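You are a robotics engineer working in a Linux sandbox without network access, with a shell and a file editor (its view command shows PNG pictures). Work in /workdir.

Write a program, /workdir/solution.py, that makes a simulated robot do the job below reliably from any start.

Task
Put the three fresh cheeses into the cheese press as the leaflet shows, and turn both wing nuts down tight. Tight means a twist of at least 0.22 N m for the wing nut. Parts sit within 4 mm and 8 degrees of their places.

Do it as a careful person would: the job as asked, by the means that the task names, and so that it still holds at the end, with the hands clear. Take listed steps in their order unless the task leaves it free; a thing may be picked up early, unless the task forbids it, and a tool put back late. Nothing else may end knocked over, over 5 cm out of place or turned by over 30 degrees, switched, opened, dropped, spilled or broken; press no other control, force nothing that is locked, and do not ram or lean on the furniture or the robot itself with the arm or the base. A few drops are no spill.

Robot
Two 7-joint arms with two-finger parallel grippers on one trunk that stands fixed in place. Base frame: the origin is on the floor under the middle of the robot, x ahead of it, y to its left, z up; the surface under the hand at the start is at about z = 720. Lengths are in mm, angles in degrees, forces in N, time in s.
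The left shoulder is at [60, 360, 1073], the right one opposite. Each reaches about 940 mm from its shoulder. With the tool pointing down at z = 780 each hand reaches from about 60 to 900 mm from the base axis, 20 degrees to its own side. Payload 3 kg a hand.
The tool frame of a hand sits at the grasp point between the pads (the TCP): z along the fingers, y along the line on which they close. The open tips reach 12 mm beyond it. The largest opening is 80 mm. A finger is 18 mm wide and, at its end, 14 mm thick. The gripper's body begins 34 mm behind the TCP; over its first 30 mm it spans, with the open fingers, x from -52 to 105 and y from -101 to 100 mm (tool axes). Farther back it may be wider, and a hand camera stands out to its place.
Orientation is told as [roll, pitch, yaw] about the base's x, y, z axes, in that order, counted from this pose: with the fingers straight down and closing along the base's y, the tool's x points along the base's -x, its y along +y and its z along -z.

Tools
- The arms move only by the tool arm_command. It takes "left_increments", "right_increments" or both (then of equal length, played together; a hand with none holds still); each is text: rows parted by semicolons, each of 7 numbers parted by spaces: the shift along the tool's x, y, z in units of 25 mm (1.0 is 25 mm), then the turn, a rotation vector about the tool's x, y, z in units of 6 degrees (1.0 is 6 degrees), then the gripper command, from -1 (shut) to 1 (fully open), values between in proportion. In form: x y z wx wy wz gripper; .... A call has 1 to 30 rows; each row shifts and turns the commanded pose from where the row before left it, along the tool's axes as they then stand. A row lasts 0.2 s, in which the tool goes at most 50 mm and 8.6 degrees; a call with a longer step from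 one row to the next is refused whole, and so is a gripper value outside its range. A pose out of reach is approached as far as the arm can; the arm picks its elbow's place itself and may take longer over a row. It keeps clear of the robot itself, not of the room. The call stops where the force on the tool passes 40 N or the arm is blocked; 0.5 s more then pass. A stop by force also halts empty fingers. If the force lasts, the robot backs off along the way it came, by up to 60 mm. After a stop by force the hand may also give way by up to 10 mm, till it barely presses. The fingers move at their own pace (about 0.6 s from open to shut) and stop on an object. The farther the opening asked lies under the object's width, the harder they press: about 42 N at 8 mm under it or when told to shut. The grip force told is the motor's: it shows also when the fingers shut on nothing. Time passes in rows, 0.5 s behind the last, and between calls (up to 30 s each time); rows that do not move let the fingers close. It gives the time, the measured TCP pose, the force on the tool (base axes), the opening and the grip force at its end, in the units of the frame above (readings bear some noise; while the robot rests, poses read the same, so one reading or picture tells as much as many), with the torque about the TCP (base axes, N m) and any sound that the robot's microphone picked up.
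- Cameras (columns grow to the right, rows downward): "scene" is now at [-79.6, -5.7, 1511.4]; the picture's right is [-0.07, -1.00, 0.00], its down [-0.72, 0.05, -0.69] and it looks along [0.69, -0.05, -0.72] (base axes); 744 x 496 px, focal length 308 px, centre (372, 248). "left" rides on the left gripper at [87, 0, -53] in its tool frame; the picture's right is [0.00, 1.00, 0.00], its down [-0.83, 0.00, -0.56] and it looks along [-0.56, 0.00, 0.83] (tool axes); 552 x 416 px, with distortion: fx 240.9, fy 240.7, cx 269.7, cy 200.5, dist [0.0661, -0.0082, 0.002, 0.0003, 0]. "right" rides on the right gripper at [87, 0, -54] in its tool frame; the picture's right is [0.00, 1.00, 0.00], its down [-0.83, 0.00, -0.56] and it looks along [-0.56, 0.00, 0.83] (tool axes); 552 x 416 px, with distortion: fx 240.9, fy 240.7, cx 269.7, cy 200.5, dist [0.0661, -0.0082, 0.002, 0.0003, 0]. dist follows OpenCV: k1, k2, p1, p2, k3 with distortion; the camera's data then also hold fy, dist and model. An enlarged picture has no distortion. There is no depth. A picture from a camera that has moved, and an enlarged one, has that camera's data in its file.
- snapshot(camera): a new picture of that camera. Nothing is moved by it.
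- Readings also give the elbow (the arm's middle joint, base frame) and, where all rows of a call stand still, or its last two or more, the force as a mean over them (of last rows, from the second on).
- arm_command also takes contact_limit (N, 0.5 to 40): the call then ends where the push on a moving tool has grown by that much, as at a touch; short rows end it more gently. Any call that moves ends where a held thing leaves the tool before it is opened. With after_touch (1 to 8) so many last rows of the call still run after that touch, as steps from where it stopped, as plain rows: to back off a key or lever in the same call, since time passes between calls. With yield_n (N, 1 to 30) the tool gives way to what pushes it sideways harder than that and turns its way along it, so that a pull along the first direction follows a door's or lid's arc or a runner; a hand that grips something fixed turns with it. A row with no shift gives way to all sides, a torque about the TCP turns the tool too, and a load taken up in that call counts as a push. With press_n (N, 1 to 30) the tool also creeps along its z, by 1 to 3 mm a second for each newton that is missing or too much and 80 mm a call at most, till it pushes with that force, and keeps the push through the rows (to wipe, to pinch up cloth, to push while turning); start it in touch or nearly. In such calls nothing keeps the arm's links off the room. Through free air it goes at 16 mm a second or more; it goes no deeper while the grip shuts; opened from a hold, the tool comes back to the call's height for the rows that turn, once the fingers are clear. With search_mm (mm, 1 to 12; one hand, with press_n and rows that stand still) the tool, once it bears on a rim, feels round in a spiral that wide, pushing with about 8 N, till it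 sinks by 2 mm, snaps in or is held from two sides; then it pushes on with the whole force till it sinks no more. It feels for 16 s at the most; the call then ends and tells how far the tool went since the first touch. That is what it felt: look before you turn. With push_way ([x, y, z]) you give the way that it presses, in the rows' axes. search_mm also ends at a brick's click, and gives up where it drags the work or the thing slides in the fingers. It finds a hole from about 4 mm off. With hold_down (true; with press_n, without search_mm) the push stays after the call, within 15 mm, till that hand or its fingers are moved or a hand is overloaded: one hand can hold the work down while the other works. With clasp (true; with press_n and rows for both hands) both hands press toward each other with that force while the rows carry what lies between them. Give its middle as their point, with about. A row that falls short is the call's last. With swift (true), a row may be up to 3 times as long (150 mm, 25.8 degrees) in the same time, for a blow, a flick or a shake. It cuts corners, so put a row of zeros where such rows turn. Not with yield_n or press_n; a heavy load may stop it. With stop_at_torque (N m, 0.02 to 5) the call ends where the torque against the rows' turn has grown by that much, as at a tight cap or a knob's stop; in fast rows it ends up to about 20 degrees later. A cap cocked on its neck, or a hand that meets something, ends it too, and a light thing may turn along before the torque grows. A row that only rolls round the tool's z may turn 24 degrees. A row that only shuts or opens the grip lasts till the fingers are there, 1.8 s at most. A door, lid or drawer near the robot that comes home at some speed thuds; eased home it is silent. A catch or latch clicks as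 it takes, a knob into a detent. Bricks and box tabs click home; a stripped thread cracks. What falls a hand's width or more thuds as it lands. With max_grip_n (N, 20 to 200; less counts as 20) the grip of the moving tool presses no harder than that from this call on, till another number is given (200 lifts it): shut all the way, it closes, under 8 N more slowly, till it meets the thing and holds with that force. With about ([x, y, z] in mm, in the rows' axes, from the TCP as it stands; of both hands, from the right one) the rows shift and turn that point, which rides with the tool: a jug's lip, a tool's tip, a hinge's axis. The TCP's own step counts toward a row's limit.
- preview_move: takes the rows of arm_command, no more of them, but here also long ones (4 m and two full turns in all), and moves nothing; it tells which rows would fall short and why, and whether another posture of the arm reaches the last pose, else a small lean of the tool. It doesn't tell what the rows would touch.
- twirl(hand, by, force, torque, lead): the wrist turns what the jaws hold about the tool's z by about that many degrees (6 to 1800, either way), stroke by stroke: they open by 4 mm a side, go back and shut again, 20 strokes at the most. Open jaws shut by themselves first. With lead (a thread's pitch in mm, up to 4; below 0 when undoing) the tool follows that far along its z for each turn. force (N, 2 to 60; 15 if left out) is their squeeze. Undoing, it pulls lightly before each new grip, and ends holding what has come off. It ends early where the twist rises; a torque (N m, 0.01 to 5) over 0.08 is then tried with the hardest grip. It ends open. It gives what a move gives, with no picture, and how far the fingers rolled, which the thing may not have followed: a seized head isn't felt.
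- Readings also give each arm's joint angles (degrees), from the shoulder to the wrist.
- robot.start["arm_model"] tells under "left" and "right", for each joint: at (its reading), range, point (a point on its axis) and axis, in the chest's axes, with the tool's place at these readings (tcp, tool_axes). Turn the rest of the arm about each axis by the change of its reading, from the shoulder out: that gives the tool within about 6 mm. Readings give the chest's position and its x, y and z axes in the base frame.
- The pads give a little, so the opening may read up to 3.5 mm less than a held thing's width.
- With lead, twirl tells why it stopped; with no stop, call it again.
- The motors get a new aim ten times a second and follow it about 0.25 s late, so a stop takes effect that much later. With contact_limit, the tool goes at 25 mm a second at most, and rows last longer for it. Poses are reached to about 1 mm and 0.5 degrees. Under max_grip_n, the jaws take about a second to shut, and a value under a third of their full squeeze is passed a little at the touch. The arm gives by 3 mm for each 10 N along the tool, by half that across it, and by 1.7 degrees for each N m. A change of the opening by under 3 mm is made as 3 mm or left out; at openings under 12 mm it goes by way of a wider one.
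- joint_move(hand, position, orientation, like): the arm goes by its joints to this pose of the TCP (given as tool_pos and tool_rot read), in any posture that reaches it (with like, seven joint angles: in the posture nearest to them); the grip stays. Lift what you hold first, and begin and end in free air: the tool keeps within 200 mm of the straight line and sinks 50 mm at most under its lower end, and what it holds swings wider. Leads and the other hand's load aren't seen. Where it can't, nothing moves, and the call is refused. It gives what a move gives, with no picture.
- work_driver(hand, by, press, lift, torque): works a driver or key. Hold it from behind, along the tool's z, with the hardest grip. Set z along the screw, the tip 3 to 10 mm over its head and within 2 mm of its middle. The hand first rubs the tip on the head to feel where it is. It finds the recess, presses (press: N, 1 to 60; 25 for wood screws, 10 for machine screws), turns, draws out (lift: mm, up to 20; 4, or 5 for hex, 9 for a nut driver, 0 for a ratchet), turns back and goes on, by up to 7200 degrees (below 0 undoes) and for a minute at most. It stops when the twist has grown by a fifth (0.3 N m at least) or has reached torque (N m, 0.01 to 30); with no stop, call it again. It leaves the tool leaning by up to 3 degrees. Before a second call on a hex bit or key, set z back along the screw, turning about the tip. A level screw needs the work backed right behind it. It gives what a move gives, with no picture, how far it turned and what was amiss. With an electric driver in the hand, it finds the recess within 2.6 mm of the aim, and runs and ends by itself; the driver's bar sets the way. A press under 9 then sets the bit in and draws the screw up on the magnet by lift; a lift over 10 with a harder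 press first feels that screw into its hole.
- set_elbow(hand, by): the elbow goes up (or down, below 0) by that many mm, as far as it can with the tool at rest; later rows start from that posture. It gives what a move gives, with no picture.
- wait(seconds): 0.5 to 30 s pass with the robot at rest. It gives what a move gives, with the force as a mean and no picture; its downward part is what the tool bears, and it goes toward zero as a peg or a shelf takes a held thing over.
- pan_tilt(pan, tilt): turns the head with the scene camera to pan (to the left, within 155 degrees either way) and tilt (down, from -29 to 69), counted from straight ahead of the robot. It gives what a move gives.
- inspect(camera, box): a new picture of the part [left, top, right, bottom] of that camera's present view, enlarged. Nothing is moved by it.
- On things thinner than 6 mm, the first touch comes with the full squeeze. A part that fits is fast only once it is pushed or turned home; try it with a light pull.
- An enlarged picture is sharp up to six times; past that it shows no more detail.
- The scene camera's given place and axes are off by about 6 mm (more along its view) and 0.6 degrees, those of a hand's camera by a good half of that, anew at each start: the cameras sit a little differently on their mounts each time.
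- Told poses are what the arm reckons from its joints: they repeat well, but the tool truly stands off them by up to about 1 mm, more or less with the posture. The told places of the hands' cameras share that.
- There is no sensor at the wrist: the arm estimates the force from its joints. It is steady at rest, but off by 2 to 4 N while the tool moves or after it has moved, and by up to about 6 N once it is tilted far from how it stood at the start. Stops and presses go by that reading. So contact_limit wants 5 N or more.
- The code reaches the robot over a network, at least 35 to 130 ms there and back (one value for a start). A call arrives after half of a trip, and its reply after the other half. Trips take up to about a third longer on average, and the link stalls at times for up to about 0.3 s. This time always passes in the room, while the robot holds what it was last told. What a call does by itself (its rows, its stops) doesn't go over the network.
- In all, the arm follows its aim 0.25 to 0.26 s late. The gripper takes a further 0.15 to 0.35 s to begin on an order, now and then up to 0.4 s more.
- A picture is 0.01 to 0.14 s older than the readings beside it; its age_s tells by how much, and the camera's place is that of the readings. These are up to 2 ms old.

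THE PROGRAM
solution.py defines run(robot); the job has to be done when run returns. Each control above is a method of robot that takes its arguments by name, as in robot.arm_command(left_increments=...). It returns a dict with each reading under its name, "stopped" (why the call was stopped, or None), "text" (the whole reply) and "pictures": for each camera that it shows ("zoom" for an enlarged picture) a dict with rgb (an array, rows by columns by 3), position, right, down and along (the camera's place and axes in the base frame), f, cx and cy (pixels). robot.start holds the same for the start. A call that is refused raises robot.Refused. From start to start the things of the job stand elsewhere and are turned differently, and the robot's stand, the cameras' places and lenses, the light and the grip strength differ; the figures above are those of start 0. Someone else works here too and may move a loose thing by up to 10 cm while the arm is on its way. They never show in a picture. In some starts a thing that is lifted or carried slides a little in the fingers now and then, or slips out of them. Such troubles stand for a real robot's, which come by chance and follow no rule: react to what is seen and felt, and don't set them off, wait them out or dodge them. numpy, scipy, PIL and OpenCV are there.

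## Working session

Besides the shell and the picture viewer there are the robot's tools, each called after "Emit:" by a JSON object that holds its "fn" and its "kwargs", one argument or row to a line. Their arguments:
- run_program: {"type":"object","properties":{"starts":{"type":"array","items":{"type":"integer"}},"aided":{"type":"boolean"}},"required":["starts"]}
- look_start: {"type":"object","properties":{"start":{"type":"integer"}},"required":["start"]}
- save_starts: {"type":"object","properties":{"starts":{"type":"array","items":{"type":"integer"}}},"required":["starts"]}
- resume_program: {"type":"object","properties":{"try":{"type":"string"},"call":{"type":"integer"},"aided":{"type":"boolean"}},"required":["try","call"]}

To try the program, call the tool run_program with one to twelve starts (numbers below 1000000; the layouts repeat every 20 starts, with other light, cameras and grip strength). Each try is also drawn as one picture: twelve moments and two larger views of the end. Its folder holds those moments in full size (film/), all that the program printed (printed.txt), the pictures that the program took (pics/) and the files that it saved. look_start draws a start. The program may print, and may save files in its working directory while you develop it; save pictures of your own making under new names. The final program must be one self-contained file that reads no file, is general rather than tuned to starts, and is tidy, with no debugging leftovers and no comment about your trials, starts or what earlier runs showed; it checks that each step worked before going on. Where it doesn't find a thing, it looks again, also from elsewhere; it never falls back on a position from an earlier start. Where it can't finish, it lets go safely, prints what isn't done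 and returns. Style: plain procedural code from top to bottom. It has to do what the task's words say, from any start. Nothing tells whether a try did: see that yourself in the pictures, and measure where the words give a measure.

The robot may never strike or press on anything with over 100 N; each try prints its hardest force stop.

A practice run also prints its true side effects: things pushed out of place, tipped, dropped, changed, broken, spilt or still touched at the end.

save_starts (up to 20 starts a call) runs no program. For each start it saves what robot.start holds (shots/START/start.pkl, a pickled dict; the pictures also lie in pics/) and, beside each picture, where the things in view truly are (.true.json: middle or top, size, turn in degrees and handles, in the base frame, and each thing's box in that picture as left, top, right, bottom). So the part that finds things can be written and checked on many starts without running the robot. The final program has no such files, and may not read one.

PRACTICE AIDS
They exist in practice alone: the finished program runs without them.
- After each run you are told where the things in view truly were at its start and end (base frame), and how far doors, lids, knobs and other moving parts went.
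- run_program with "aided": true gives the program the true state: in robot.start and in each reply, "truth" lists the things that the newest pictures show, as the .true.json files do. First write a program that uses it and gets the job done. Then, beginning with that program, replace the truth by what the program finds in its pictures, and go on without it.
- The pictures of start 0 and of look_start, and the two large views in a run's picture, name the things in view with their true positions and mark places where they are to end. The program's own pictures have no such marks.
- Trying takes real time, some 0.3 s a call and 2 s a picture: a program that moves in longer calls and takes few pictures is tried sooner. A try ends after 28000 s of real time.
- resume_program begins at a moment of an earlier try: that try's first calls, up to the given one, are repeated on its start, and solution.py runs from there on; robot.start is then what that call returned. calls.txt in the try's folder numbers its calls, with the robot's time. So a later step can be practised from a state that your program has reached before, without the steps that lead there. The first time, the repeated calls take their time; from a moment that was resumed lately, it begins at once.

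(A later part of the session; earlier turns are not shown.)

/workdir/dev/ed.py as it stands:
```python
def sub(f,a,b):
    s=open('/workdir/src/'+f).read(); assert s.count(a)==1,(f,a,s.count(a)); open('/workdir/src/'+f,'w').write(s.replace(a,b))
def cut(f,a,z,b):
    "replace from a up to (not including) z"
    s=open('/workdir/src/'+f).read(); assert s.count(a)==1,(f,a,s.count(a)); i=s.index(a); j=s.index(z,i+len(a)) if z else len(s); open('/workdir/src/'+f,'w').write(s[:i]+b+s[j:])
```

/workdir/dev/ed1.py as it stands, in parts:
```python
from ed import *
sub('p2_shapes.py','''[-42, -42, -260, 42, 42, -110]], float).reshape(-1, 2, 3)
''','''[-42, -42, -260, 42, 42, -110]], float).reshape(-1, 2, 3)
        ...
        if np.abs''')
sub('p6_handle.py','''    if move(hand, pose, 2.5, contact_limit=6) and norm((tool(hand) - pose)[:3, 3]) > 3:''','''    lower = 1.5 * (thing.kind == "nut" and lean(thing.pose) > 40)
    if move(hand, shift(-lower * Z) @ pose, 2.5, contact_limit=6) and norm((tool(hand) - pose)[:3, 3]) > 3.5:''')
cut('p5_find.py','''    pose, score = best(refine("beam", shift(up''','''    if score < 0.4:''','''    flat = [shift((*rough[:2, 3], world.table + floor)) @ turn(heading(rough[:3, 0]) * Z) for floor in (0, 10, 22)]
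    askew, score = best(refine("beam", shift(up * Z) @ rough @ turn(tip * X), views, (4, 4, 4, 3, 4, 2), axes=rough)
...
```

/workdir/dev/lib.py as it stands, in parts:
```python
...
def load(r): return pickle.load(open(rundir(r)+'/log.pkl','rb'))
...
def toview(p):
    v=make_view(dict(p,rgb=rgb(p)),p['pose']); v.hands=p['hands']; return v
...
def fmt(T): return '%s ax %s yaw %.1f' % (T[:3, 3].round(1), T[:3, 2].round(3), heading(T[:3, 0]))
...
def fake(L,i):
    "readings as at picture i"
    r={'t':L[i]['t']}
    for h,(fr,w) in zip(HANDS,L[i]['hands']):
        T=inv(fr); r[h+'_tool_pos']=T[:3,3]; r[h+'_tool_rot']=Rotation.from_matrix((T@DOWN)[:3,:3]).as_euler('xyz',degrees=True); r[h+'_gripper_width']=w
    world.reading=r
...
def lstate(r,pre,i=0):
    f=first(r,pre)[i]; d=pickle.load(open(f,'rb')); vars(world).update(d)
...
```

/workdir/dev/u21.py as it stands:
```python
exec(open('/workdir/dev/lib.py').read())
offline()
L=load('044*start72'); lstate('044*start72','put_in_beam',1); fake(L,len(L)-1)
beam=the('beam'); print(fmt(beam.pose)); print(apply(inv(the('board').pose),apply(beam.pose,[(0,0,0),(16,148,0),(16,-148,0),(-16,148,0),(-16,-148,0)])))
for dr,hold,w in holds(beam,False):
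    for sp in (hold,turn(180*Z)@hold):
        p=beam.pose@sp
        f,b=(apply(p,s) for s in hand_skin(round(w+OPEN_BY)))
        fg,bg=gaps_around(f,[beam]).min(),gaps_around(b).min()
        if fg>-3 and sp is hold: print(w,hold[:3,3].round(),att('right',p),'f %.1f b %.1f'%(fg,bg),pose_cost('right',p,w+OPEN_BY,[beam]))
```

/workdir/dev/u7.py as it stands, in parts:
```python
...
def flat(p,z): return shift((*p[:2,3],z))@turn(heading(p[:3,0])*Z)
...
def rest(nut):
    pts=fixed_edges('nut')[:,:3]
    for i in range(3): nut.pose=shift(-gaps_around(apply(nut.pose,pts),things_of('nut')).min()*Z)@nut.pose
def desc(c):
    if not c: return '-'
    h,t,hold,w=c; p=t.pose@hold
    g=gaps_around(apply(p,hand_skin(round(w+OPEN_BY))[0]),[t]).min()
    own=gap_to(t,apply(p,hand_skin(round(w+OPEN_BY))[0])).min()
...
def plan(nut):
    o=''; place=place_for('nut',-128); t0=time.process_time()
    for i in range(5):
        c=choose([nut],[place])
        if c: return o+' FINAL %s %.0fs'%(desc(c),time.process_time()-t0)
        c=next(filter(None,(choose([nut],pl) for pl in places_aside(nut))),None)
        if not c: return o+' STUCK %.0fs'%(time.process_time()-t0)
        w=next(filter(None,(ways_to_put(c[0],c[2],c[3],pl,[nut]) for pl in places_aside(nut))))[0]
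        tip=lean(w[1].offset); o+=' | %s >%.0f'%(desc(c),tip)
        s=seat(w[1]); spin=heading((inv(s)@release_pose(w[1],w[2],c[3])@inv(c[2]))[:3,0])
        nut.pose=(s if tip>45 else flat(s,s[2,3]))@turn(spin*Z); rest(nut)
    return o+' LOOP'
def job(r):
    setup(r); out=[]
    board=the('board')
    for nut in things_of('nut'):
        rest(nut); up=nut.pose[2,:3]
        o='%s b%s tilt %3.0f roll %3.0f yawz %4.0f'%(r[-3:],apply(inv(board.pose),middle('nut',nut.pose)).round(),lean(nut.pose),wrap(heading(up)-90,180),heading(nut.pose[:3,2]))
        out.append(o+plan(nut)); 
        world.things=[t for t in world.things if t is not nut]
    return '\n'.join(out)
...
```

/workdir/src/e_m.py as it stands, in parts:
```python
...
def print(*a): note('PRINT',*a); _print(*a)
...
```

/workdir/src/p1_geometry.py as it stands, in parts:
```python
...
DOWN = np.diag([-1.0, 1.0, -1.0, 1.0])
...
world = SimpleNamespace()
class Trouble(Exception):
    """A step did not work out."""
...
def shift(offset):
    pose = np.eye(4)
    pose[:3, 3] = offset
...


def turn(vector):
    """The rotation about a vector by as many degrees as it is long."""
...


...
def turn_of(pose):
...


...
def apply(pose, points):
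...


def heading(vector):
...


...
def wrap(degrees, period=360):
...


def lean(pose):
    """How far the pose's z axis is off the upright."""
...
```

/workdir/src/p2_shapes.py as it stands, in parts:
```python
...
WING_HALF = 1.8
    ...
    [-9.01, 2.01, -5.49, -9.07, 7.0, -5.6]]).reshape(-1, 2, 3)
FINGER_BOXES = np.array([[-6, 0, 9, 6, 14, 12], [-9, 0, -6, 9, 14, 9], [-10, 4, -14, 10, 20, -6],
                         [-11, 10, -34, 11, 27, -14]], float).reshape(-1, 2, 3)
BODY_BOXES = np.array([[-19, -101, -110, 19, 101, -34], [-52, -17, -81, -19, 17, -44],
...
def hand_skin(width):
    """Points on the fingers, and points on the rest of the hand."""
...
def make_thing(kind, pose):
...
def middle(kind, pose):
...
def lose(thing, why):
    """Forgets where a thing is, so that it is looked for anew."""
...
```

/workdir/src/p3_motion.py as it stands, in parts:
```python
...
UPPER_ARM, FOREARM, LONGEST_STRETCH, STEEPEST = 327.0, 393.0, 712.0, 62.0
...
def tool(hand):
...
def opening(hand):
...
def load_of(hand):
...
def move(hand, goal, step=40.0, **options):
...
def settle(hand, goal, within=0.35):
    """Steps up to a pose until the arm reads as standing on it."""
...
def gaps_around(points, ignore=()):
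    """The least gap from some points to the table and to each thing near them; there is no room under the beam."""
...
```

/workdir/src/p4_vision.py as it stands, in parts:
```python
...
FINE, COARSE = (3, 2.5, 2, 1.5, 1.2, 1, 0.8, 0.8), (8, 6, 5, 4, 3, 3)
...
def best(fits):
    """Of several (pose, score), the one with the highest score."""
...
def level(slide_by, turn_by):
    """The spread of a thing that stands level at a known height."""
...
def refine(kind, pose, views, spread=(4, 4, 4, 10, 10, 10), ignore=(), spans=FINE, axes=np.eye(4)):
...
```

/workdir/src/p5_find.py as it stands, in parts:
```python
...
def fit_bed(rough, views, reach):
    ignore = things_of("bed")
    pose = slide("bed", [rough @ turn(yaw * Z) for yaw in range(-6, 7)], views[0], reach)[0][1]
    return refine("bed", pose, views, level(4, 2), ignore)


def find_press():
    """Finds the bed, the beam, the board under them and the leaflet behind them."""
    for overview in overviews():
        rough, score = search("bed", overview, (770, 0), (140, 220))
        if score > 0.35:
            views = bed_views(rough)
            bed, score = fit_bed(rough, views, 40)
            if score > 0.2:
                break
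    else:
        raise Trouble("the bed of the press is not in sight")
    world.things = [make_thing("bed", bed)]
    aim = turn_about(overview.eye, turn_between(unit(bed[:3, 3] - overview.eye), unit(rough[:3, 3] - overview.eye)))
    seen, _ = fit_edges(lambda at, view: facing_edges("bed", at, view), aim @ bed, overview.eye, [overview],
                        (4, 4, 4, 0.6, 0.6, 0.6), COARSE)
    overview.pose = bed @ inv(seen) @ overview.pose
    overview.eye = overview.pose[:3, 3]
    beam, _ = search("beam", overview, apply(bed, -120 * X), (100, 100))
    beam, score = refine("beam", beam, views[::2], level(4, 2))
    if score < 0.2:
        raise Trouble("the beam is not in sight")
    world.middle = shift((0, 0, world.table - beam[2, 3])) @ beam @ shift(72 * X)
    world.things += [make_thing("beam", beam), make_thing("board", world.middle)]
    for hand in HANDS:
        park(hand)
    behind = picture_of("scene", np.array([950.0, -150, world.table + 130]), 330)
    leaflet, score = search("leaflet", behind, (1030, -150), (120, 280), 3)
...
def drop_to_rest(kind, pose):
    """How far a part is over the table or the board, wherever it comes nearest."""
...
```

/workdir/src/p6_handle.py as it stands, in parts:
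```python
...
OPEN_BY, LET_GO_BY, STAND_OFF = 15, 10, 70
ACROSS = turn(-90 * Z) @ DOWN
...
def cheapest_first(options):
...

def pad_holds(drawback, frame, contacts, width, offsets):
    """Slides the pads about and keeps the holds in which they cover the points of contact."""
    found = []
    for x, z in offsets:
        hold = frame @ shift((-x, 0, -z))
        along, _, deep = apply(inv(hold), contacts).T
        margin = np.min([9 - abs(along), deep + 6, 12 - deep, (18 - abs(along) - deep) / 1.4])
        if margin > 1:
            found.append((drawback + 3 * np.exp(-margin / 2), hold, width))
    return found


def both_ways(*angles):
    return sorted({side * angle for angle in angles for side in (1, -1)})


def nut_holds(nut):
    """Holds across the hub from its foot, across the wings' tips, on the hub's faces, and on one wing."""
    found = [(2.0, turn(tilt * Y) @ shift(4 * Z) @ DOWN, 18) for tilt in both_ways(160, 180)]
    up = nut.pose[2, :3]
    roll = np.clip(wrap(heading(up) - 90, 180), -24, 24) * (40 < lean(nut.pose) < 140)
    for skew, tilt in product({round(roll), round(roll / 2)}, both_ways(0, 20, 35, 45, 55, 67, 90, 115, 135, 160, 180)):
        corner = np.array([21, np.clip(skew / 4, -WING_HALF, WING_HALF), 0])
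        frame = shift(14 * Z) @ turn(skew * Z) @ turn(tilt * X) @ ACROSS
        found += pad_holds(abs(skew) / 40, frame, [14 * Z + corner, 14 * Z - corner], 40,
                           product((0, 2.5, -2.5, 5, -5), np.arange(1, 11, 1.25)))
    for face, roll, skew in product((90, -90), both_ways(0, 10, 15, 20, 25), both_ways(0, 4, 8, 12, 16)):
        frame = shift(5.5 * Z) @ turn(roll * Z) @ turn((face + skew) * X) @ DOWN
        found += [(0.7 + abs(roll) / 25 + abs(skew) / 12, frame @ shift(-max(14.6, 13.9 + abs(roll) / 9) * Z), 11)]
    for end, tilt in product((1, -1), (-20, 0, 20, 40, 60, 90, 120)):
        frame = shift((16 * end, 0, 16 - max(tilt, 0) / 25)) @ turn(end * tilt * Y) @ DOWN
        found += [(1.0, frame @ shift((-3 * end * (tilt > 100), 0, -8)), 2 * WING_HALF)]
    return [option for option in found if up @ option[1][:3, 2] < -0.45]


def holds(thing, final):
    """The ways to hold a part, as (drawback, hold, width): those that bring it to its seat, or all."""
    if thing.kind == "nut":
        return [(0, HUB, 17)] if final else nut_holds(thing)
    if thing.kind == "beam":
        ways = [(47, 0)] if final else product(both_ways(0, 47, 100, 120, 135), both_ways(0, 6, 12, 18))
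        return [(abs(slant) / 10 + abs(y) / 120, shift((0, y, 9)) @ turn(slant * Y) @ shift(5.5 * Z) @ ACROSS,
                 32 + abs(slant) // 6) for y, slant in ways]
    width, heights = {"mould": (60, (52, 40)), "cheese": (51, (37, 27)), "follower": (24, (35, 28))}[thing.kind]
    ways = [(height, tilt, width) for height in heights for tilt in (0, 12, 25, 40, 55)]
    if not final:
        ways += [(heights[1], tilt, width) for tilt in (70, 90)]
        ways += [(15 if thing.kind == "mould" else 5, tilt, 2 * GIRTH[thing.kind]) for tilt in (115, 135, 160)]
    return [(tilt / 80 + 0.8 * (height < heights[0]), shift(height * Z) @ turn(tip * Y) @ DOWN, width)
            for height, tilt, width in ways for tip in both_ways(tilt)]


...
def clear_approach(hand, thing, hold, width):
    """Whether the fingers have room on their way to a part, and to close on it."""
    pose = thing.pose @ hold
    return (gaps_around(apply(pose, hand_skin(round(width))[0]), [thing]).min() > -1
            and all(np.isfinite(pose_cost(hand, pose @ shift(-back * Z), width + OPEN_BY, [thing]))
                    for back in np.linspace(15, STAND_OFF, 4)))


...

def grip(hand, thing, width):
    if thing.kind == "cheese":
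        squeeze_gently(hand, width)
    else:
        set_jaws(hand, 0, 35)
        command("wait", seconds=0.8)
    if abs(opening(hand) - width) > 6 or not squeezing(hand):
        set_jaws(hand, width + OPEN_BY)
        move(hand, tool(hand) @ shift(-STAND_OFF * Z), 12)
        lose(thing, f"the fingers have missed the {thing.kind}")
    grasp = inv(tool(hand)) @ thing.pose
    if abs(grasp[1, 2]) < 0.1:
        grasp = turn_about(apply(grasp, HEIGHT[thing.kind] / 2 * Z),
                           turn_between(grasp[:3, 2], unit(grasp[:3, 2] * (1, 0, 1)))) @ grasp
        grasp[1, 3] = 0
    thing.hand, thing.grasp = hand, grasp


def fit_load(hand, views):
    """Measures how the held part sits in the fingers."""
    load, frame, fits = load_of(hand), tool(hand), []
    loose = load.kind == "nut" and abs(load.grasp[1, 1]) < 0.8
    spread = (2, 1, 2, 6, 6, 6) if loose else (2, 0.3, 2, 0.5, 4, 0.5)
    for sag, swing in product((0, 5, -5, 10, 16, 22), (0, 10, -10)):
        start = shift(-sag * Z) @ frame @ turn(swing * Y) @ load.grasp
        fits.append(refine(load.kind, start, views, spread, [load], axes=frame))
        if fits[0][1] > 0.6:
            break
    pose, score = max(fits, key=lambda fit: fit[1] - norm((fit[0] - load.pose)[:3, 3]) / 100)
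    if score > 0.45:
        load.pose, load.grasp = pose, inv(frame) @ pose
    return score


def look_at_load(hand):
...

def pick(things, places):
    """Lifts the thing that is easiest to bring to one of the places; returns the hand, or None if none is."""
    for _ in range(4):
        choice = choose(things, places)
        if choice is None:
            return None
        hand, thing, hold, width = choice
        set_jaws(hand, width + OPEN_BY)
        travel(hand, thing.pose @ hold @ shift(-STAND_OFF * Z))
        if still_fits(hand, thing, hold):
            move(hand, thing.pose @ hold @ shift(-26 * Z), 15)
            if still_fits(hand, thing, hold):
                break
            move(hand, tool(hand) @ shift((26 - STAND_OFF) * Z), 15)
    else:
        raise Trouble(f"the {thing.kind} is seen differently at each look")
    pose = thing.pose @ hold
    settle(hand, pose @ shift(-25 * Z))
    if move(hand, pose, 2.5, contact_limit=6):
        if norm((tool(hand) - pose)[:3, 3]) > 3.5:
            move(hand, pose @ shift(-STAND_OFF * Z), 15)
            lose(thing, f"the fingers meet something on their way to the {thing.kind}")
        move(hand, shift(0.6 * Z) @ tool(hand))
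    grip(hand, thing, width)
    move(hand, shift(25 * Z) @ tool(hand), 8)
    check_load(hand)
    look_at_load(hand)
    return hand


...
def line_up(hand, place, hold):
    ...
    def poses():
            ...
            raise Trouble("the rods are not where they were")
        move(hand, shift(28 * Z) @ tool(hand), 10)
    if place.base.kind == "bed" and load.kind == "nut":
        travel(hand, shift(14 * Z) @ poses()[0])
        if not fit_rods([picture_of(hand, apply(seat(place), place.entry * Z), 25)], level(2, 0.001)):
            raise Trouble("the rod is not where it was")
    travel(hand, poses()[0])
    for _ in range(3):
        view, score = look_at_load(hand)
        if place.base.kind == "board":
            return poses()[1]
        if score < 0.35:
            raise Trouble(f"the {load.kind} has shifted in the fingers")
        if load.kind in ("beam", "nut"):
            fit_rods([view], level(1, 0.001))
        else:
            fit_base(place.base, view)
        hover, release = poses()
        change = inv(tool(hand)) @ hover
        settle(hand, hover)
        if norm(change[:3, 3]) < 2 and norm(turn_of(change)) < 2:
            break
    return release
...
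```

View /workdir/a.png

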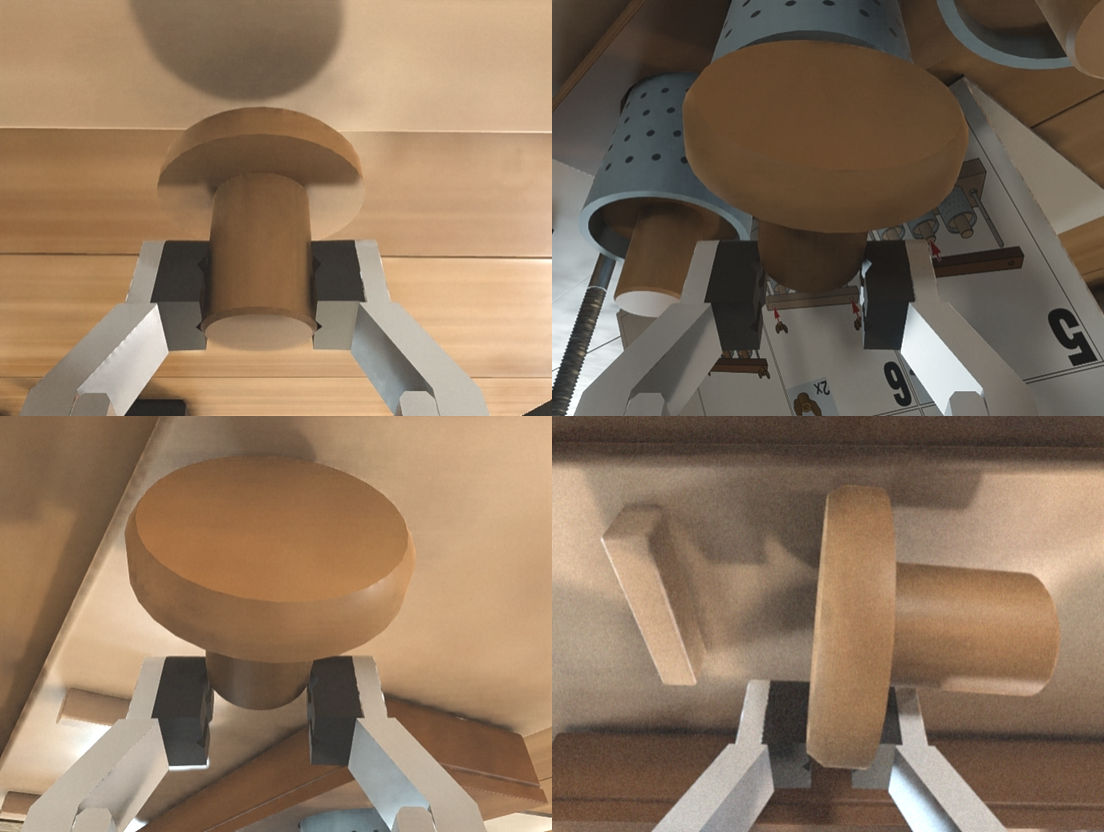

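```bash
cd /workdir/dev; cat > e1.py <<'E'
from ed import *
sub('p2_shapes.py','''FINGER_BOXES = np.array([[-6, 0, 9, 6, 14, 12], [-9, 0, -6, 9, 14, 9], [-10, 4, -14, 10, 20, -6],
                         [-11, 10, -34, 11, 27, -14]], float).reshape(-1, 2, 3)''',
'''FINGER_BOXES = np.array([[-9, 0, -6, 9, 14, 12], [-10, 4, -14, 10, 20, -6],
                         [-11, 10, -34, 11, 27, -14]], float).reshape(-1, 2, 3)''')
sub('p6_handle.py','margin = np.min([9 - abs(along), deep + 6, 12 - deep, (18 - abs(along) - deep) / 1.4])','margin = np.min([10.5 - abs(along), deep + 6, 12 - deep])')
cut('p6_handle.py','    for skew, tilt in product({round(roll)','    for face, roll, skew','''    for skew, tilt in product({round(roll), round(roll / 2)}, both_ways(0, 20, 35, 45, 55, 67, 78, 90, 115, 135, 160, 180)):
        corner = np.array([21, np.clip(skew / 4, -WING_HALF, WING_HALF), 0])
        frame = shift(14 * Z) @ turn(skew * Z) @ turn(tilt * X) @ ACROSS
        found += pad_holds(abs(skew) * (184 - lean(nut.pose @ frame)) / 250, frame, [14 * Z + corner, 14 * Z - corner], 40,
                           product(both_ways(0, 2.5, 5, 7), np.arange(1, 11, 0.8)))
''')
cut('p6_handle.py','        ways = [(47, 0)] if final','    width, heights = {','''        ways = [(47, 0, 5.5)] if final else product(both_ways(0, 47, 100, 120, 135), both_ways(0, 6, 12, 18), (5.5, 14.5))
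        return [(abs(slant) / 10 + abs(y) / 120 + up / 5, shift((0, y, 9)) @ turn(slant * Y) @ shift(up * Z) @ ACROSS,
                 32 + abs(slant) // 6) for y, slant, up in ways]
''')
cut('p6_handle.py','''    pose = thing.pose @ hold
    settle(hand, pose @ shift(-25 * Z))''','    grip(hand, thing, width)\n','''    reach_for(hand, thing, thing.pose @ hold)
''')
sub('p6_handle.py','def pick(things, places):','''def reach_for(hand, thing, pose):
    """Brings the open fingers around a part; for a wing tip that lies on the ground, they feel their way down to it."""
    lowered = apply(shift(-2 * Z) @ pose, hand_skin(round(opening(hand)))[0])
    grazing = thing.kind == "nut" and opening(hand) > 45 and gaps_around(lowered, [thing]).min() < 0
    pose = shift(3 * grazing * Z) @ pose
    settle(hand, pose @ shift(-25 * Z))
    if move(hand, pose, 2.5, contact_limit=6):
        if norm((tool(hand) - pose)[:3, 3]) > 3.5:
            move(hand, pose @ shift(-STAND_OFF * Z), 15)
            lose(thing, f"the fingers meet something on their way to the {thing.kind}")
        move(hand, shift(0.6 * Z) @ tool(hand))
    if grazing:
        move(hand, shift(-5.5 * Z) @ pose, 0.8, contact_limit=6)


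def pick(things, places):''')
cut('p6_handle.py','    for sag, swing in product((0, 5, -5, 10, 16, 22)','    if score > 0.45:\n        load.pose, load.grasp','''    for sag, swing in (*product((0, 5, -5, 10, 16, 22), (0, 10, -10)), *product((0, 10), both_ways(25, 40, 55, 70, 85))):
        start = shift(-sag * Z) @ frame @ turn(swing * Y) @ load.grasp
        fits.append(refine(load.kind, start, views, spread, [load], axes=frame))
        if fits[0][1] > 0.6 or abs(swing) > 10 and best(fits)[1] > 0.55:
            break
    pose, score = max(fits, key=lambda fit: fit[1] - min(norm((fit[0] - load.pose)[:3, 3]), 20) / 100)
''')
cut('p6_handle.py','''        view, score = look_at_load(hand)
        if place.base.kind''','''        if load.kind in ("beam", "nut"):
            fit_rods''','''        view, score = look_at_load(hand)
        if norm(turn_of(inv(tool(hand)) @ poses()[0])) > 25 or score < 0.35 and place.base.kind != "board":
            raise Trouble(f"the {load.kind} has shifted in the fingers")
        if place.base.kind == "board":
            return poses()[1]
''')
cut('p5_find.py','''    return refine("bed", pose, views, level(4, 2), ignore)''','\n\n\ndef find_press','''    return best(refine("bed", pose @ shift((x, y, 0)), views, level(4, 2), ignore)
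                for x, y in product((0, -5, 5), repeat=2))''')
sub('p5_find.py','''    beam, score = refine("beam", beam, views[::2], level(4, 2))''','''    beam, score = best(refine("beam", beam @ shift(y * Y), views[::2], level(4, 2)) for y in range(-12, 13, 4))''')
E
python3 e1.py; export OMP_NUM_THREADS=1; cat > v2.py <<'E'
exec(open('/workdir/dev/lib.py').read())
import time
L=load('044*start80'); lstate('044*start80','put_in_follower_0.0',0)
for i in (88,89):
    fake(L,i); world.things=[make_thing(k,p) for k,p,_,_ in L[i]['things']]
    for t,(k,p,pl,h) in zip(world.things,L[i]['things']): t.placed=pl; t.hand=h
    ld=load_of('left'); ld.grasp=inv(tool('left'))@ld.pose; t0=time.process_time()
    print(fit_load('left',[toview(L[i])]),fmt(ld.pose),middle('follower',ld.pose),lean(ld.pose),time.process_time()-t0,[(np.round(t['centre']),t['tilt']) for t in L[i]['truth'] if 'foll' in t['name']])
E
python3 v2.py; python3 u21.py | head -20; time python3 u7.py
```

```text
0.33335786177754534 [786.7 -43.  827.3] ax [-0. -0.  1.] yaw -44.7 [786.66 -43.05 848.26] 0.11800282494971202 0.869774852 [(array([786.,  35., 821.]), 0), (array([773., -27., 847.]), 74), (array([ 787., -121.,  821.]), 0)]
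0.11557572594388256 [661.9 154.4 739.1] ax [-0.  0.  1.] yaw -59.4 [661.89 154.41 760.06] 0.027209171046408534 0.7515602400000001 [(array([786.,  35., 821.]), 0), (array([652., 174., 759.]), 77), (array([ 787., -121.,  821.]), 0)]
[578.8 -78.9 720. ] ax [ 0. -0.  1.] yaw -3.3
[[-140.32  -37.7     0.  ]
 [-115.49  109.07    0.  ]
 [-133.21 -186.4    -0.  ]
 [-147.43  110.99    0.  ]
 [-165.15 -184.48   -0.  ]]
35 [  -4. -135.   23.] sw -1,-18 roll -154 f -0.7 b 23.9 inf
34 [  -3. -135.   23.] sw -1,-12 roll -154 f 3.4 b 35.4 inf
33 [  -1. -135.   14.] sw -0,-6 roll -154 f -2.5 b 28.9 inf
33 [  -2. -135.   23.] sw -0,-6 roll -154 f 5.4 b 37.9 inf
32 [   0. -135.   14.] sw 0,0 roll -154 f -1.6 b 30.5 inf
32 [   0. -135.   24.] sw 0,0 roll -154 f 1.5 b 39.5 inf
33 [   1. -135.   14.] sw 0,6 roll -154 f -1.9 b 25.7 inf
33 [   2. -135.   23.] sw 0,6 roll -154 f -2.1 b 34.7 inf
34 [   3. -135.   23.] sw 1,12 roll -154 f -3.0 b 23.4 inf
35 [  -4. -120.   23.] sw -1,-18 roll -156 f -0.7 b 23.9 inf
34 [  -3. -120.   23.] sw -1,-12 roll -156 f 3.4 b 35.4 inf
33 [  -2. -120.   23.] sw -0,-6 roll -156 f 5.2 b 37.9 inf
32 [   0. -120.   14.] sw 0,0 roll -156 f -2.5 b 30.5 inf
32 [   0. -120.   24.] sw 0,0 roll -156 f 1.5 b 39.5 inf
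007 b[ -65. -433.   15.] tilt  89 roll -11 yawz   92 | r w40 sw34 g2.4 o5.6 >24 FINAL r w17 sw 0 g3.0 o7.1 8s
007 b[-124. -288.   16.] tilt  98 roll -10 yawz   91 | r w40 sw43 g0.4 o5.7 >24 FINAL r w17 sw 0 g3.0 o7.1 5s
101 b[  83. -395.   19.] tilt  89 roll  -0 yawz  -12 | r w40 sw 1 g5.1 o6.4 >90 | l w40 sw23 g3.2 o6.2 >24 FINAL r w17 sw 0 g3.0 o7.1 14s
101 b[ 124. -263.   12.] tilt  90 roll  -2 yawz   -7 | r w40 sw25 g6.7 o6.2 >120 | l w40 sw 5 g1.9 o6.2 >90 | r w40 sw12 g2.4 o6.2 >24 FINAL r w17 sw 0 g3.0 o7.1 19s
102 b[  94. -395.   19.] tilt  88 roll  15 yawz  148 | r w40 sw21 g1.0 o5.6 >24 FINAL r w17 sw 0 g3.0 o7.1 6s
102 b[  94. -323.   19.] tilt  88 roll  -7 yawz   73 | r w11 sw 4 g10.7 o1.1 >90 | r w40 sw12 g2.4 o6.2 >24 FINAL r w17 sw 0 g3.0 o7.1 17s
103 b[ 127. -395.   10.] tilt  93 roll   1 yawz  169 | r w40 sw26 g3.2 o6.3 >24 FINAL r w17 sw 0 g3.0 o7.1 4s
103 b[  97. -209.   19.] tilt  89 roll  17 yawz   35 | r w11 sw 3 g12.3 o0.7 >90 | r w40 sw12 g2.4 o6.2 >24 FINAL r w17 sw 0 g3.0 o7.1 9s
104 b[  13. -273.   19.] tilt  89 roll   5 yawz  -74 | r w40 sw22 g2.2 o6.3 >24 FINAL r w17 sw 0 g3.0 o7.1 8s
104 b[-134. -413.    9.] tilt  95 roll   9 yawz    5 | r w40 sw40 g2.8 o5.9 >24 FINAL r w17 sw 0 g3.0 o7.1 5s
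105 b[ -18. -363.   21.] tilt  88 roll -16 yawz  -21 | r w40 sw21 g0.9 o5.3 >24 FINAL r w17 sw 0 g3.0 o7.1 7s
105 b[ 122. -312.   10.] tilt 100 roll -18 yawz   99 | r w11 sw 7 g1.8 o0.6 >90 | l w40 sw12 g2.4 o6.2 >24 FINAL r w17 sw 0 g3.0 o7.1 9s
106 b[  70. -443.    9.] tilt  91 roll  -3 yawz -115 | r w40 sw13 g0.8 o6.2 >24 FINAL r w17 sw 0 g3.0 o7.1 3s
106 b[-120. -314.   15.] tilt  92 roll  -8 yawz   31 | r w11 sw 8 g3.5 o1.5 >90 | l w40 sw12 g2.4 o6.2 >24 FINAL r w17 sw 0 g3.0 o7.1 13s
107 b[   6. -218.   18.] tilt 122 roll   0 yawz   -5 | r w40 sw 7 g2.6 o6.3 >120 | l w40 sw 5 g1.9 o6.2 >90 | r w40 sw12 g2.4 o6.2 >24 FINAL r w17 sw 0 g3.0 o7.1 20s
107 b[  -1. -429.   13.] tilt  86 roll  -9 yawz   64 | r w40 sw42 g0.4 o5.9 >24 FINAL r w17 sw 0 g3.0 o7.1 6s
108 b[ -33. -357.   21.] tilt  91 roll  19 yawz   26 | r w11 sw19 g8.3 o1.5 >90 | r w40 sw12 g2.4 o6.2 >24 FINAL r w17 sw 0 g3.0 o7.1 13s
108 b[ -24. -283.   21.] tilt  96 roll  -9 yawz -138 | r w40 sw29 g1.7 o6.0 >24 FINAL r w17 sw 0 g3.0 o7.1 6s
109 b[ 106. -360.   19.] tilt  89 roll  17 yawz  140 | r w40 sw22 g0.7 o5.4 >24 FINAL r w17 sw 0 g3.0 o7.1 6s
109 b[  53. -412.   19.] tilt  90 roll  13 yawz   88 | r w40 sw36 g0.5 o5.8 >24 FINAL r w17 sw 0 g3.0 o7.1 9s
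110 b[ -78. -445.   10.] tilt  93 roll  23 yawz -138 | r w11 sw13 g3.7 o1.1 >90 | l w40 sw12 g2.4 o6.2 >24 FINAL r w17 sw 0 g3.0 o7.1 10s
110 b[  89. -196.   19.] tilt  92 roll  -8 yawz -130 | r w40 sw25 g1.0 o5.5 >24 FINAL r w17 sw 0 g3.0 o7.1 3s
111 b[   0. -419.   19.] tilt  90 roll  24 yawz -128 | r w40 sw17 g1.9 o5.9 >24 FINAL r w17 sw 0 g3.0 o7.1 4s
111 b[ 124. -227.   18.] tilt  90 roll  17 yawz  114 | r w11 sw21 g10.2 o3.4 >90 | r w40 sw12 g2.4 o6.2 >24 FINAL r w17 sw 0 g3.0 o7.1 14s
112 b[  -2. -304.   19.] tilt 103 roll   1 yawz  125 | r w11 sw13 g4.3 o1.5 >90 | r w40 sw12 g2.4 o6.2 >24 FINAL r w17 sw 0 g3.0 o7.1 22s
112 b[-108. -442.   10.] tilt  87 roll  14 yawz  113 | r w40 sw42 g0.9 o5.6 >24 FINAL r w17 sw 0 g3.0 o7.1 3s
113 b[-134. -300.    9.] tilt  97 roll  -4 yawz   98 | r w11 sw 8 g8.3 o1.5 >90 | r w40 sw12 g2.4 o6.2 >24 FINAL r w17 sw 0 g3.0 o7.1 15s
113 b[  90. -408.   20.] tilt  87 roll  -9 yawz   72 | r w11 sw 3 g11.3 o1.1 >90 | r w40 sw12 g2.4 o6.2 >24 FINAL r w17 sw 0 g3.0 o7.1 16s
114 b[  75. -315.   19.] tilt  93 roll  12 yawz  -54 | r w11 sw 4 g5.9 o0.9 >90 | r w40 sw23 g3.2 o6.2 >24 FINAL r w17 sw 0 g3.0 o7.1 16s
114 b[-109. -337.   22.] tilt   6 roll -41 yawz   79 FINAL r w17 sw 6 g0.6 o7.1 0s
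115 b[   3. -380.   19.] tilt  92 roll  15 yawz  144 | r w40 sw25 g0.6 o5.8 >24 FINAL r w17 sw 0 g3.0 o7.1 6s
115 b[ 105. -209.   19.] tilt  91 roll -18 yawz -142 | r w11 sw 9 g8.0 o1.0 >90 | l w40 sw12 g2.4 o6.2 >24 FINAL r w17 sw 0 g3.0 o7.1 11s
116 b[ 121. -312.    9.] tilt  96 roll -18 yawz  167 | r w11 sw 6 g0.8 o0.7 >90 | l w40 sw12 g2.4 o6.2 >24 FINAL r w17 sw 0 g3.0 o7.1 9s
116 b[ -40. -454.    9.] tilt  91 roll   6 yawz   81 | r w40 sw13 g3.0 o5.9 >24 FINAL r w17 sw 0 g3.0 o7.1 6s
117 b[-126. -292.    9.] tilt  97 roll  18 yawz  110 | r w11 sw19 g5.9 o1.5 >90 | r w40 sw12 g2.4 o6.2 >24 FINAL r w17 sw 0 g3.0 o7.1 10s
117 b[ -39. -343.   21.] tilt  95 roll   4 yawz -164 | r w40 sw28 g2.0 o6.3 >24 FINAL r w17 sw 0 g3.0 o7.1 7s
118 b[ -29. -450.    9.] tilt  91 roll   0 yawz  105 | r w40 sw36 g5.2 o6.3 >24 FINAL r w17 sw 0 g3.0 o7.1 5s
118 b[ 121. -352.   12.] tilt  93 roll  21 yawz  -87 | r w11 sw 6 g4.9 o0.4 >90 | r w40 sw12 g2.4 o6.2 >24 FINAL r w17 sw 0 g3.0 o7.1 8s
119 b[ -67. -216.   21.] tilt  92 roll  16 yawz  155 | r w40 sw25 g1.2 o5.7 >24 FINAL r w17 sw 0 g3.0 o7.1 9s
119 b[   3. -212.   19.] tilt  95 roll  -6 yawz -163 | r w40 sw28 g0.5 o6.1 >24 FINAL r w17 sw 0 g3.0 o7.1 9s
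real	3m17.392s
user	6m12.440s
sys	0m0.107s
```

```bash
cd /workdir/dev; cat > e2.py <<'E'
from ed import *
cut('p6_handle.py','def pad_holds(','    for face, roll, skew','''def both_ways(*angles):
    return sorted({side * angle for angle in angles for side in (1, -1)})


def tip_holds(nut, skew, tilt):
    """The best few holds across the wings' tips from one direction: the pads cover both tips and clear the ground."""
    frame = shift(14 * Z) @ turn(skew * Z) @ turn(tilt * X) @ ACROSS
    tips = 14 * Z + np.outer((1, -1), (21, np.clip(skew / 4, -WING_HALF, WING_HALF), 0))
    swing, found = 180 - lean(nut.pose @ frame), []
    for x, z in product(both_ways(0, 2.5, 5, 7), np.arange(1, 11, 0.6)) if swing < STEEPEST else ():
        hold = frame @ shift((-x, 0, -z))
        along, _, deep = apply(inv(hold), tips).T
        margin = np.min([10.5 - abs(along), deep + 6, 12 - deep])
        if margin > 1 and gaps_around(apply(nut.pose @ hold, hand_skin(40 + OPEN_BY)[0]), [nut]).min() > 0.4:
            found.append((abs(skew) * (swing + 4) / 250 + 3 * np.exp(-margin / 2), hold, 40))
    return cheapest_first(found)[:12:3]


def nut_holds(nut):
    """Holds across the hub from its foot, across the wings' tips, on the hub's faces, and on one wing."""
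    found = [(2.0, turn(tilt * Y) @ shift(4 * Z) @ DOWN, 18) for tilt in both_ways(160, 180)]
    up = nut.pose[2, :3]
    roll = np.clip(wrap(heading(up) - 90, 180), -24, 24) * (40 < lean(nut.pose) < 140)
    for skew in {round(roll), round(roll / 2)}:
        for tilt in both_ways(0, 20, 35, 45, 55, 67, 78, 90, 115, 135, 160, 180):
            found += tip_holds(nut, skew, tilt)
''')
cut('p6_handle.py','    for sag, swing in (*product((0, 5','    pose, score = max(fits','''    slips = [*product((0, 5, -5, 10, 16, 22), (0, 10, -10)), *product((0, 7, 14), both_ways(25, 40, 55, 70, 85))]
    for sag, swing in slips:
        start = frame @ turn(swing * Y) @ inv(frame) @ shift(-sag * Z) @ frame @ load.grasp
        if abs(swing) > 10:
            start, _ = refine(load.kind, start, views, np.multiply(spread, 2), [load], COARSE, frame)
        fits.append(refine(load.kind, start, views, spread, [load], axes=frame))
        if fits[0][1] > 0.6 or abs(swing) > 10 and best(fits)[1] > 0.55:
            break
''')
E
python3 e2.py; export OMP_NUM_THREADS=1; python3 v2.py
python3 - <<'E'
s=open('u7.py').read()
s=s.replace("""        rest(nut); up=nut.pose[2,:3]
""","""        rest(nut); up=nut.pose[2,:3]
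        if len(sys.argv)>1 and 70<lean(nut.pose)<110:
            c=middle('nut',nut.pose); nut.pose=shift(c)@turn((heading(nut.pose[:3,2])+90)*Z)@turn(90*X)@turn(np.sign(wrap(heading(up)-90,180))*18.5*Z)@shift(-11*Z); nut.pose=shift(-drop_to_rest('nut',nut.pose)*Z)@nut.pose; up=nut.pose[2,:3]
""").replace("nut.pose=(s if tip>45 else flat(s,s[2,3]))@turn(spin*Z); rest(nut)","nut.pose=(s if tip>45 else flat(s,s[2,3]))@turn((spin+18.5*(80<tip<100))*Z); nut.pose=shift(-drop_to_rest('nut',nut.pose)*Z)@nut.pose").replace("o+=' | %s >%.0f'%(desc(c),tip)","o+=' | %s t%.0f >%.0f'%(desc(c),180-lean(c[2]),tip)")
open('u7.py','w').write(s)
E
time python3 u7.py real
```

```text
0.4814070817234443 [762.9 -15.3 842.9] ax [ 0.65 -0.73  0.24] yaw -43.6 [776.41 -30.53 847.89] 76.35819325157252 1.649056663 [(array([786.,  35., 821.]), 0), (array([773., -27., 847.]), 74), (array([ 787., -121.,  821.]), 0)]
0.6191561695197191 [643.5 191.6 754.3] ax [ 0.42 -0.88  0.23] yaw -59.6 [652.3  173.14 759.06] 76.95859026930336 1.1242121209999998 [(array([786.,  35., 821.]), 0), (array([652., 174., 759.]), 77), (array([ 787., -121.,  821.]), 0)]
007 b[ -65. -433.   18.] tilt  90 roll  18 yawz   92 | r w40 sw36 g1.2 o5.8 t55 >24 FINAL r w17 sw 0 g3.0 o7.1 5s
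007 b[-124. -288.    9.] tilt  90 roll  18 yawz   91 | r w11 sw18 g5.9 o1.5 t90 >90 | r w40 sw23 g0.8 o5.9 t67 >24 FINAL r w17 sw 0 g3.0 o7.1 9s
101 b[  83. -395.   19.] tilt  90 roll  18 yawz  -12 | r w40 sw 0 g0.6 o5.9 t90 >90 | l w40 sw23 g0.8 o5.9 t67 >24 FINAL r w17 sw 0 g3.0 o7.1 9s
101 b[ 124. -263.    9.] tilt  90 roll  18 yawz   -7 | r w40 sw25 g0.7 o6.2 t115 >90 | r w40 sw23 g0.8 o5.9 t67 >24 FINAL r w17 sw 0 g3.0 o7.1 8s
102 b[  94. -395.   19.] tilt  90 roll -18 yawz  148 | r w40 sw23 g0.8 o5.9 t67 >24 FINAL r w17 sw 0 g3.0 o7.1 2s
102 b[  94. -323.   19.] tilt  90 roll  18 yawz   73 | r w40 sw23 g2.7 o5.6 t67 >24 FINAL r w17 sw 0 g3.0 o7.1 4s
103 b[ 127. -395.    9.] tilt  90 roll -18 yawz  169 | r w40 sw23 g2.7 o5.6 t67 >24 FINAL r w17 sw 0 g3.0 o7.1 2s
103 b[  97. -209.   19.] tilt  90 roll -18 yawz   35 | r w11 sw 8 g10.6 o1.1 t90 >90 | r w40 sw23 g0.8 o5.9 t67 >24 FINAL r w17 sw 0 g3.0 o7.1 10s
104 b[  13. -273.   19.] tilt  90 roll -18 yawz  -74 | r w40 sw23 g0.7 o5.6 t67 >24 FINAL r w17 sw 0 g3.0 o7.1 3s
104 b[-134. -413.    9.] tilt  90 roll -18 yawz    5 | r w40 sw35 g2.2 o5.4 t55 >24 FINAL r w17 sw 0 g3.0 o7.1 3s
105 b[ -18. -363.   21.] tilt  90 roll  18 yawz  -21 | r w40 sw25 g0.4 o6.0 t67 >24 FINAL r w17 sw 0 g3.0 o7.1 4s
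105 b[ 122. -312.   18.] tilt  90 roll  18 yawz   99 | r w40 sw23 g0.6 o5.7 t67 >24 FINAL r w17 sw 0 g3.0 o7.1 4s
106 b[  70. -443.    9.] tilt  90 roll  18 yawz -115 | r w11 sw 1 g2.8 o0.7 t90 >90 | r w40 sw23 g0.8 o5.9 t67 >24 FINAL r w17 sw 0 g3.0 o7.1 10s
106 b[-120. -314.    9.] tilt  90 roll  18 yawz   31 | r w11 sw 8 g0.6 o1.1 t90 >90 | l w40 sw23 g0.8 o5.9 t67 >24 FINAL r w17 sw 0 g3.0 o7.1 9s
107 b[   6. -218.   18.] tilt 122 roll   0 yawz   -5 | r w40 sw 7 g2.4 o6.3 t115 >90 | r w40 sw23 g0.8 o5.9 t67 >24 FINAL r w17 sw 0 g3.0 o7.1 10s
107 b[  -1. -429.   20.] tilt  90 roll  18 yawz   64 | r w40 sw45 g0.7 o5.6 t45 >24 FINAL r w17 sw 0 g3.0 o7.1 4s
108 b[ -33. -357.   21.] tilt  90 roll -18 yawz   26 | r w11 sw18 g8.6 o1.5 t90 >90 | r w40 sw23 g0.8 o5.9 t67 >24 FINAL r w17 sw 0 g3.0 o7.1 11s
108 b[ -24. -283.   21.] tilt  90 roll  18 yawz -138 | r w40 sw25 g0.4 o6.0 t67 >24 FINAL r w17 sw 0 g3.0 o7.1 3s
109 b[ 106. -360.   19.] tilt  90 roll -18 yawz  140 | r w40 sw25 g3.4 o5.8 t67 >24 FINAL r w17 sw 0 g3.0 o7.1 3s
109 b[  53. -412.   19.] tilt  90 roll -18 yawz   88 | r w40 sw45 g1.8 o5.6 t45 >24 FINAL r w17 sw 0 g3.0 o7.1 3s
110 b[ -78. -445.    9.] tilt  90 roll -18 yawz -138 | r w11 sw 8 g0.6 o1.1 t90 >90 | r w40 sw23 g0.8 o5.9 t67 >24 FINAL r w17 sw 0 g3.0 o7.1 8s
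110 b[  89. -196.   19.] tilt  90 roll  18 yawz -130 | r w11 sw12 g6.3 o1.2 t78 >90 | r w40 sw23 g0.8 o5.9 t67 >24 FINAL r w17 sw 0 g3.0 o7.1 8s
111 b[   0. -419.   20.] tilt  90 roll -18 yawz -128 | r w40 sw23 g0.6 o5.7 t67 >24 FINAL r w17 sw 0 g3.0 o7.1 4s
111 b[ 124. -227.    9.] tilt  90 roll -18 yawz  114 | r w11 sw10 g4.3 o0.2 t98 >90 | l w40 sw23 g0.8 o5.9 t67 >24 FINAL r w17 sw 0 g3.0 o7.1 9s
112 b[  -2. -304.   19.] tilt  90 roll -18 yawz  125 | r w40 sw35 g0.8 o5.4 t55 >24 FINAL r w17 sw 0 g3.0 o7.1 2s
112 b[-108. -442.    9.] tilt  90 roll -18 yawz  113 | r w11 sw 4 g2.0 o0.9 t90 >90 | l w40 sw23 g0.8 o5.9 t67 >24 FINAL r w17 sw 0 g3.0 o7.1 10s
113 b[-134. -300.    9.] tilt  90 roll  18 yawz   98 | r w11 sw18 g8.6 o1.5 t90 >90 | r w40 sw23 g0.8 o5.9 t67 >24 FINAL r w17 sw 0 g3.0 o7.1 12s
113 b[  90. -408.   19.] tilt  90 roll  18 yawz   72 | r w11 sw18 g8.6 o1.5 t90 >90 | r w40 sw23 g0.8 o5.9 t67 >24 FINAL r w17 sw 0 g3.0 o7.1 10s
114 b[  75. -315.   19.] tilt  90 roll -18 yawz  -54 | r w11 sw18 g4.8 o1.5 t90 >90 | r w40 sw23 g0.8 o5.9 t67 >24 FINAL r w17 sw 0 g3.0 o7.1 10s
114 b[-109. -337.   22.] tilt   6 roll -41 yawz   79 FINAL r w17 sw 6 g0.6 o7.1 0s
115 b[   3. -380.   19.] tilt  90 roll -18 yawz  144 | r w40 sw45 g0.4 o5.6 t45 >24 FINAL r w17 sw 0 g3.0 o7.1 3s
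115 b[ 105. -209.   19.] tilt  90 roll  18 yawz -142 | r w11 sw 8 g9.0 o0.6 t82 >90 | l w40 sw23 g0.8 o5.9 t67 >24 FINAL r w17 sw 0 g3.0 o7.1 9s
116 b[ 121. -312.   18.] tilt  90 roll  18 yawz  167 | r w40 sw23 g0.5 o5.7 t67 >24 FINAL r w17 sw 0 g3.0 o7.1 3s
116 b[ -40. -454.    9.] tilt  90 roll -18 yawz   81 | r w40 sw35 g2.2 o5.4 t55 >24 FINAL r w17 sw 0 g3.0 o7.1 4s
117 b[-126. -292.   18.] tilt  90 roll -18 yawz  110 | r w40 sw55 g0.4 o6.2 t35 >12 FINAL r w17 sw 0 g3.0 o7.1 4s
117 b[ -39. -343.   21.] tilt  90 roll -18 yawz -164 | r w40 sw23 g0.8 o5.9 t67 >24 FINAL r w17 sw 0 g3.0 o7.1 5s
118 b[ -29. -450.    9.] tilt  90 roll -18 yawz  105 | r w40 sw23 g0.8 o5.9 t67 >24 FINAL r w17 sw 0 g3.0 o7.1 3s
118 b[ 121. -352.   18.] tilt  90 roll -18 yawz  -87 | r w11 sw18 g7.9 o1.5 t90 >90 | r w40 sw23 g0.8 o5.9 t67 >24 FINAL r w17 sw 0 g3.0 o7.1 11s
119 b[ -67. -216.   21.] tilt  90 roll -18 yawz  155 | r w40 sw23 g0.8 o5.9 t67 >24 FINAL r w17 sw 0 g3.0 o7.1 4s
119 b[   3. -212.   19.] tilt  90 roll  18 yawz -163 | r w40 sw45 g0.5 o5.6 t45 >24 FINAL r w17 sw 0 g3.0 o7.1 4s
real	2m4.751s
user	3m55.319s
sys	0m0.117s
```

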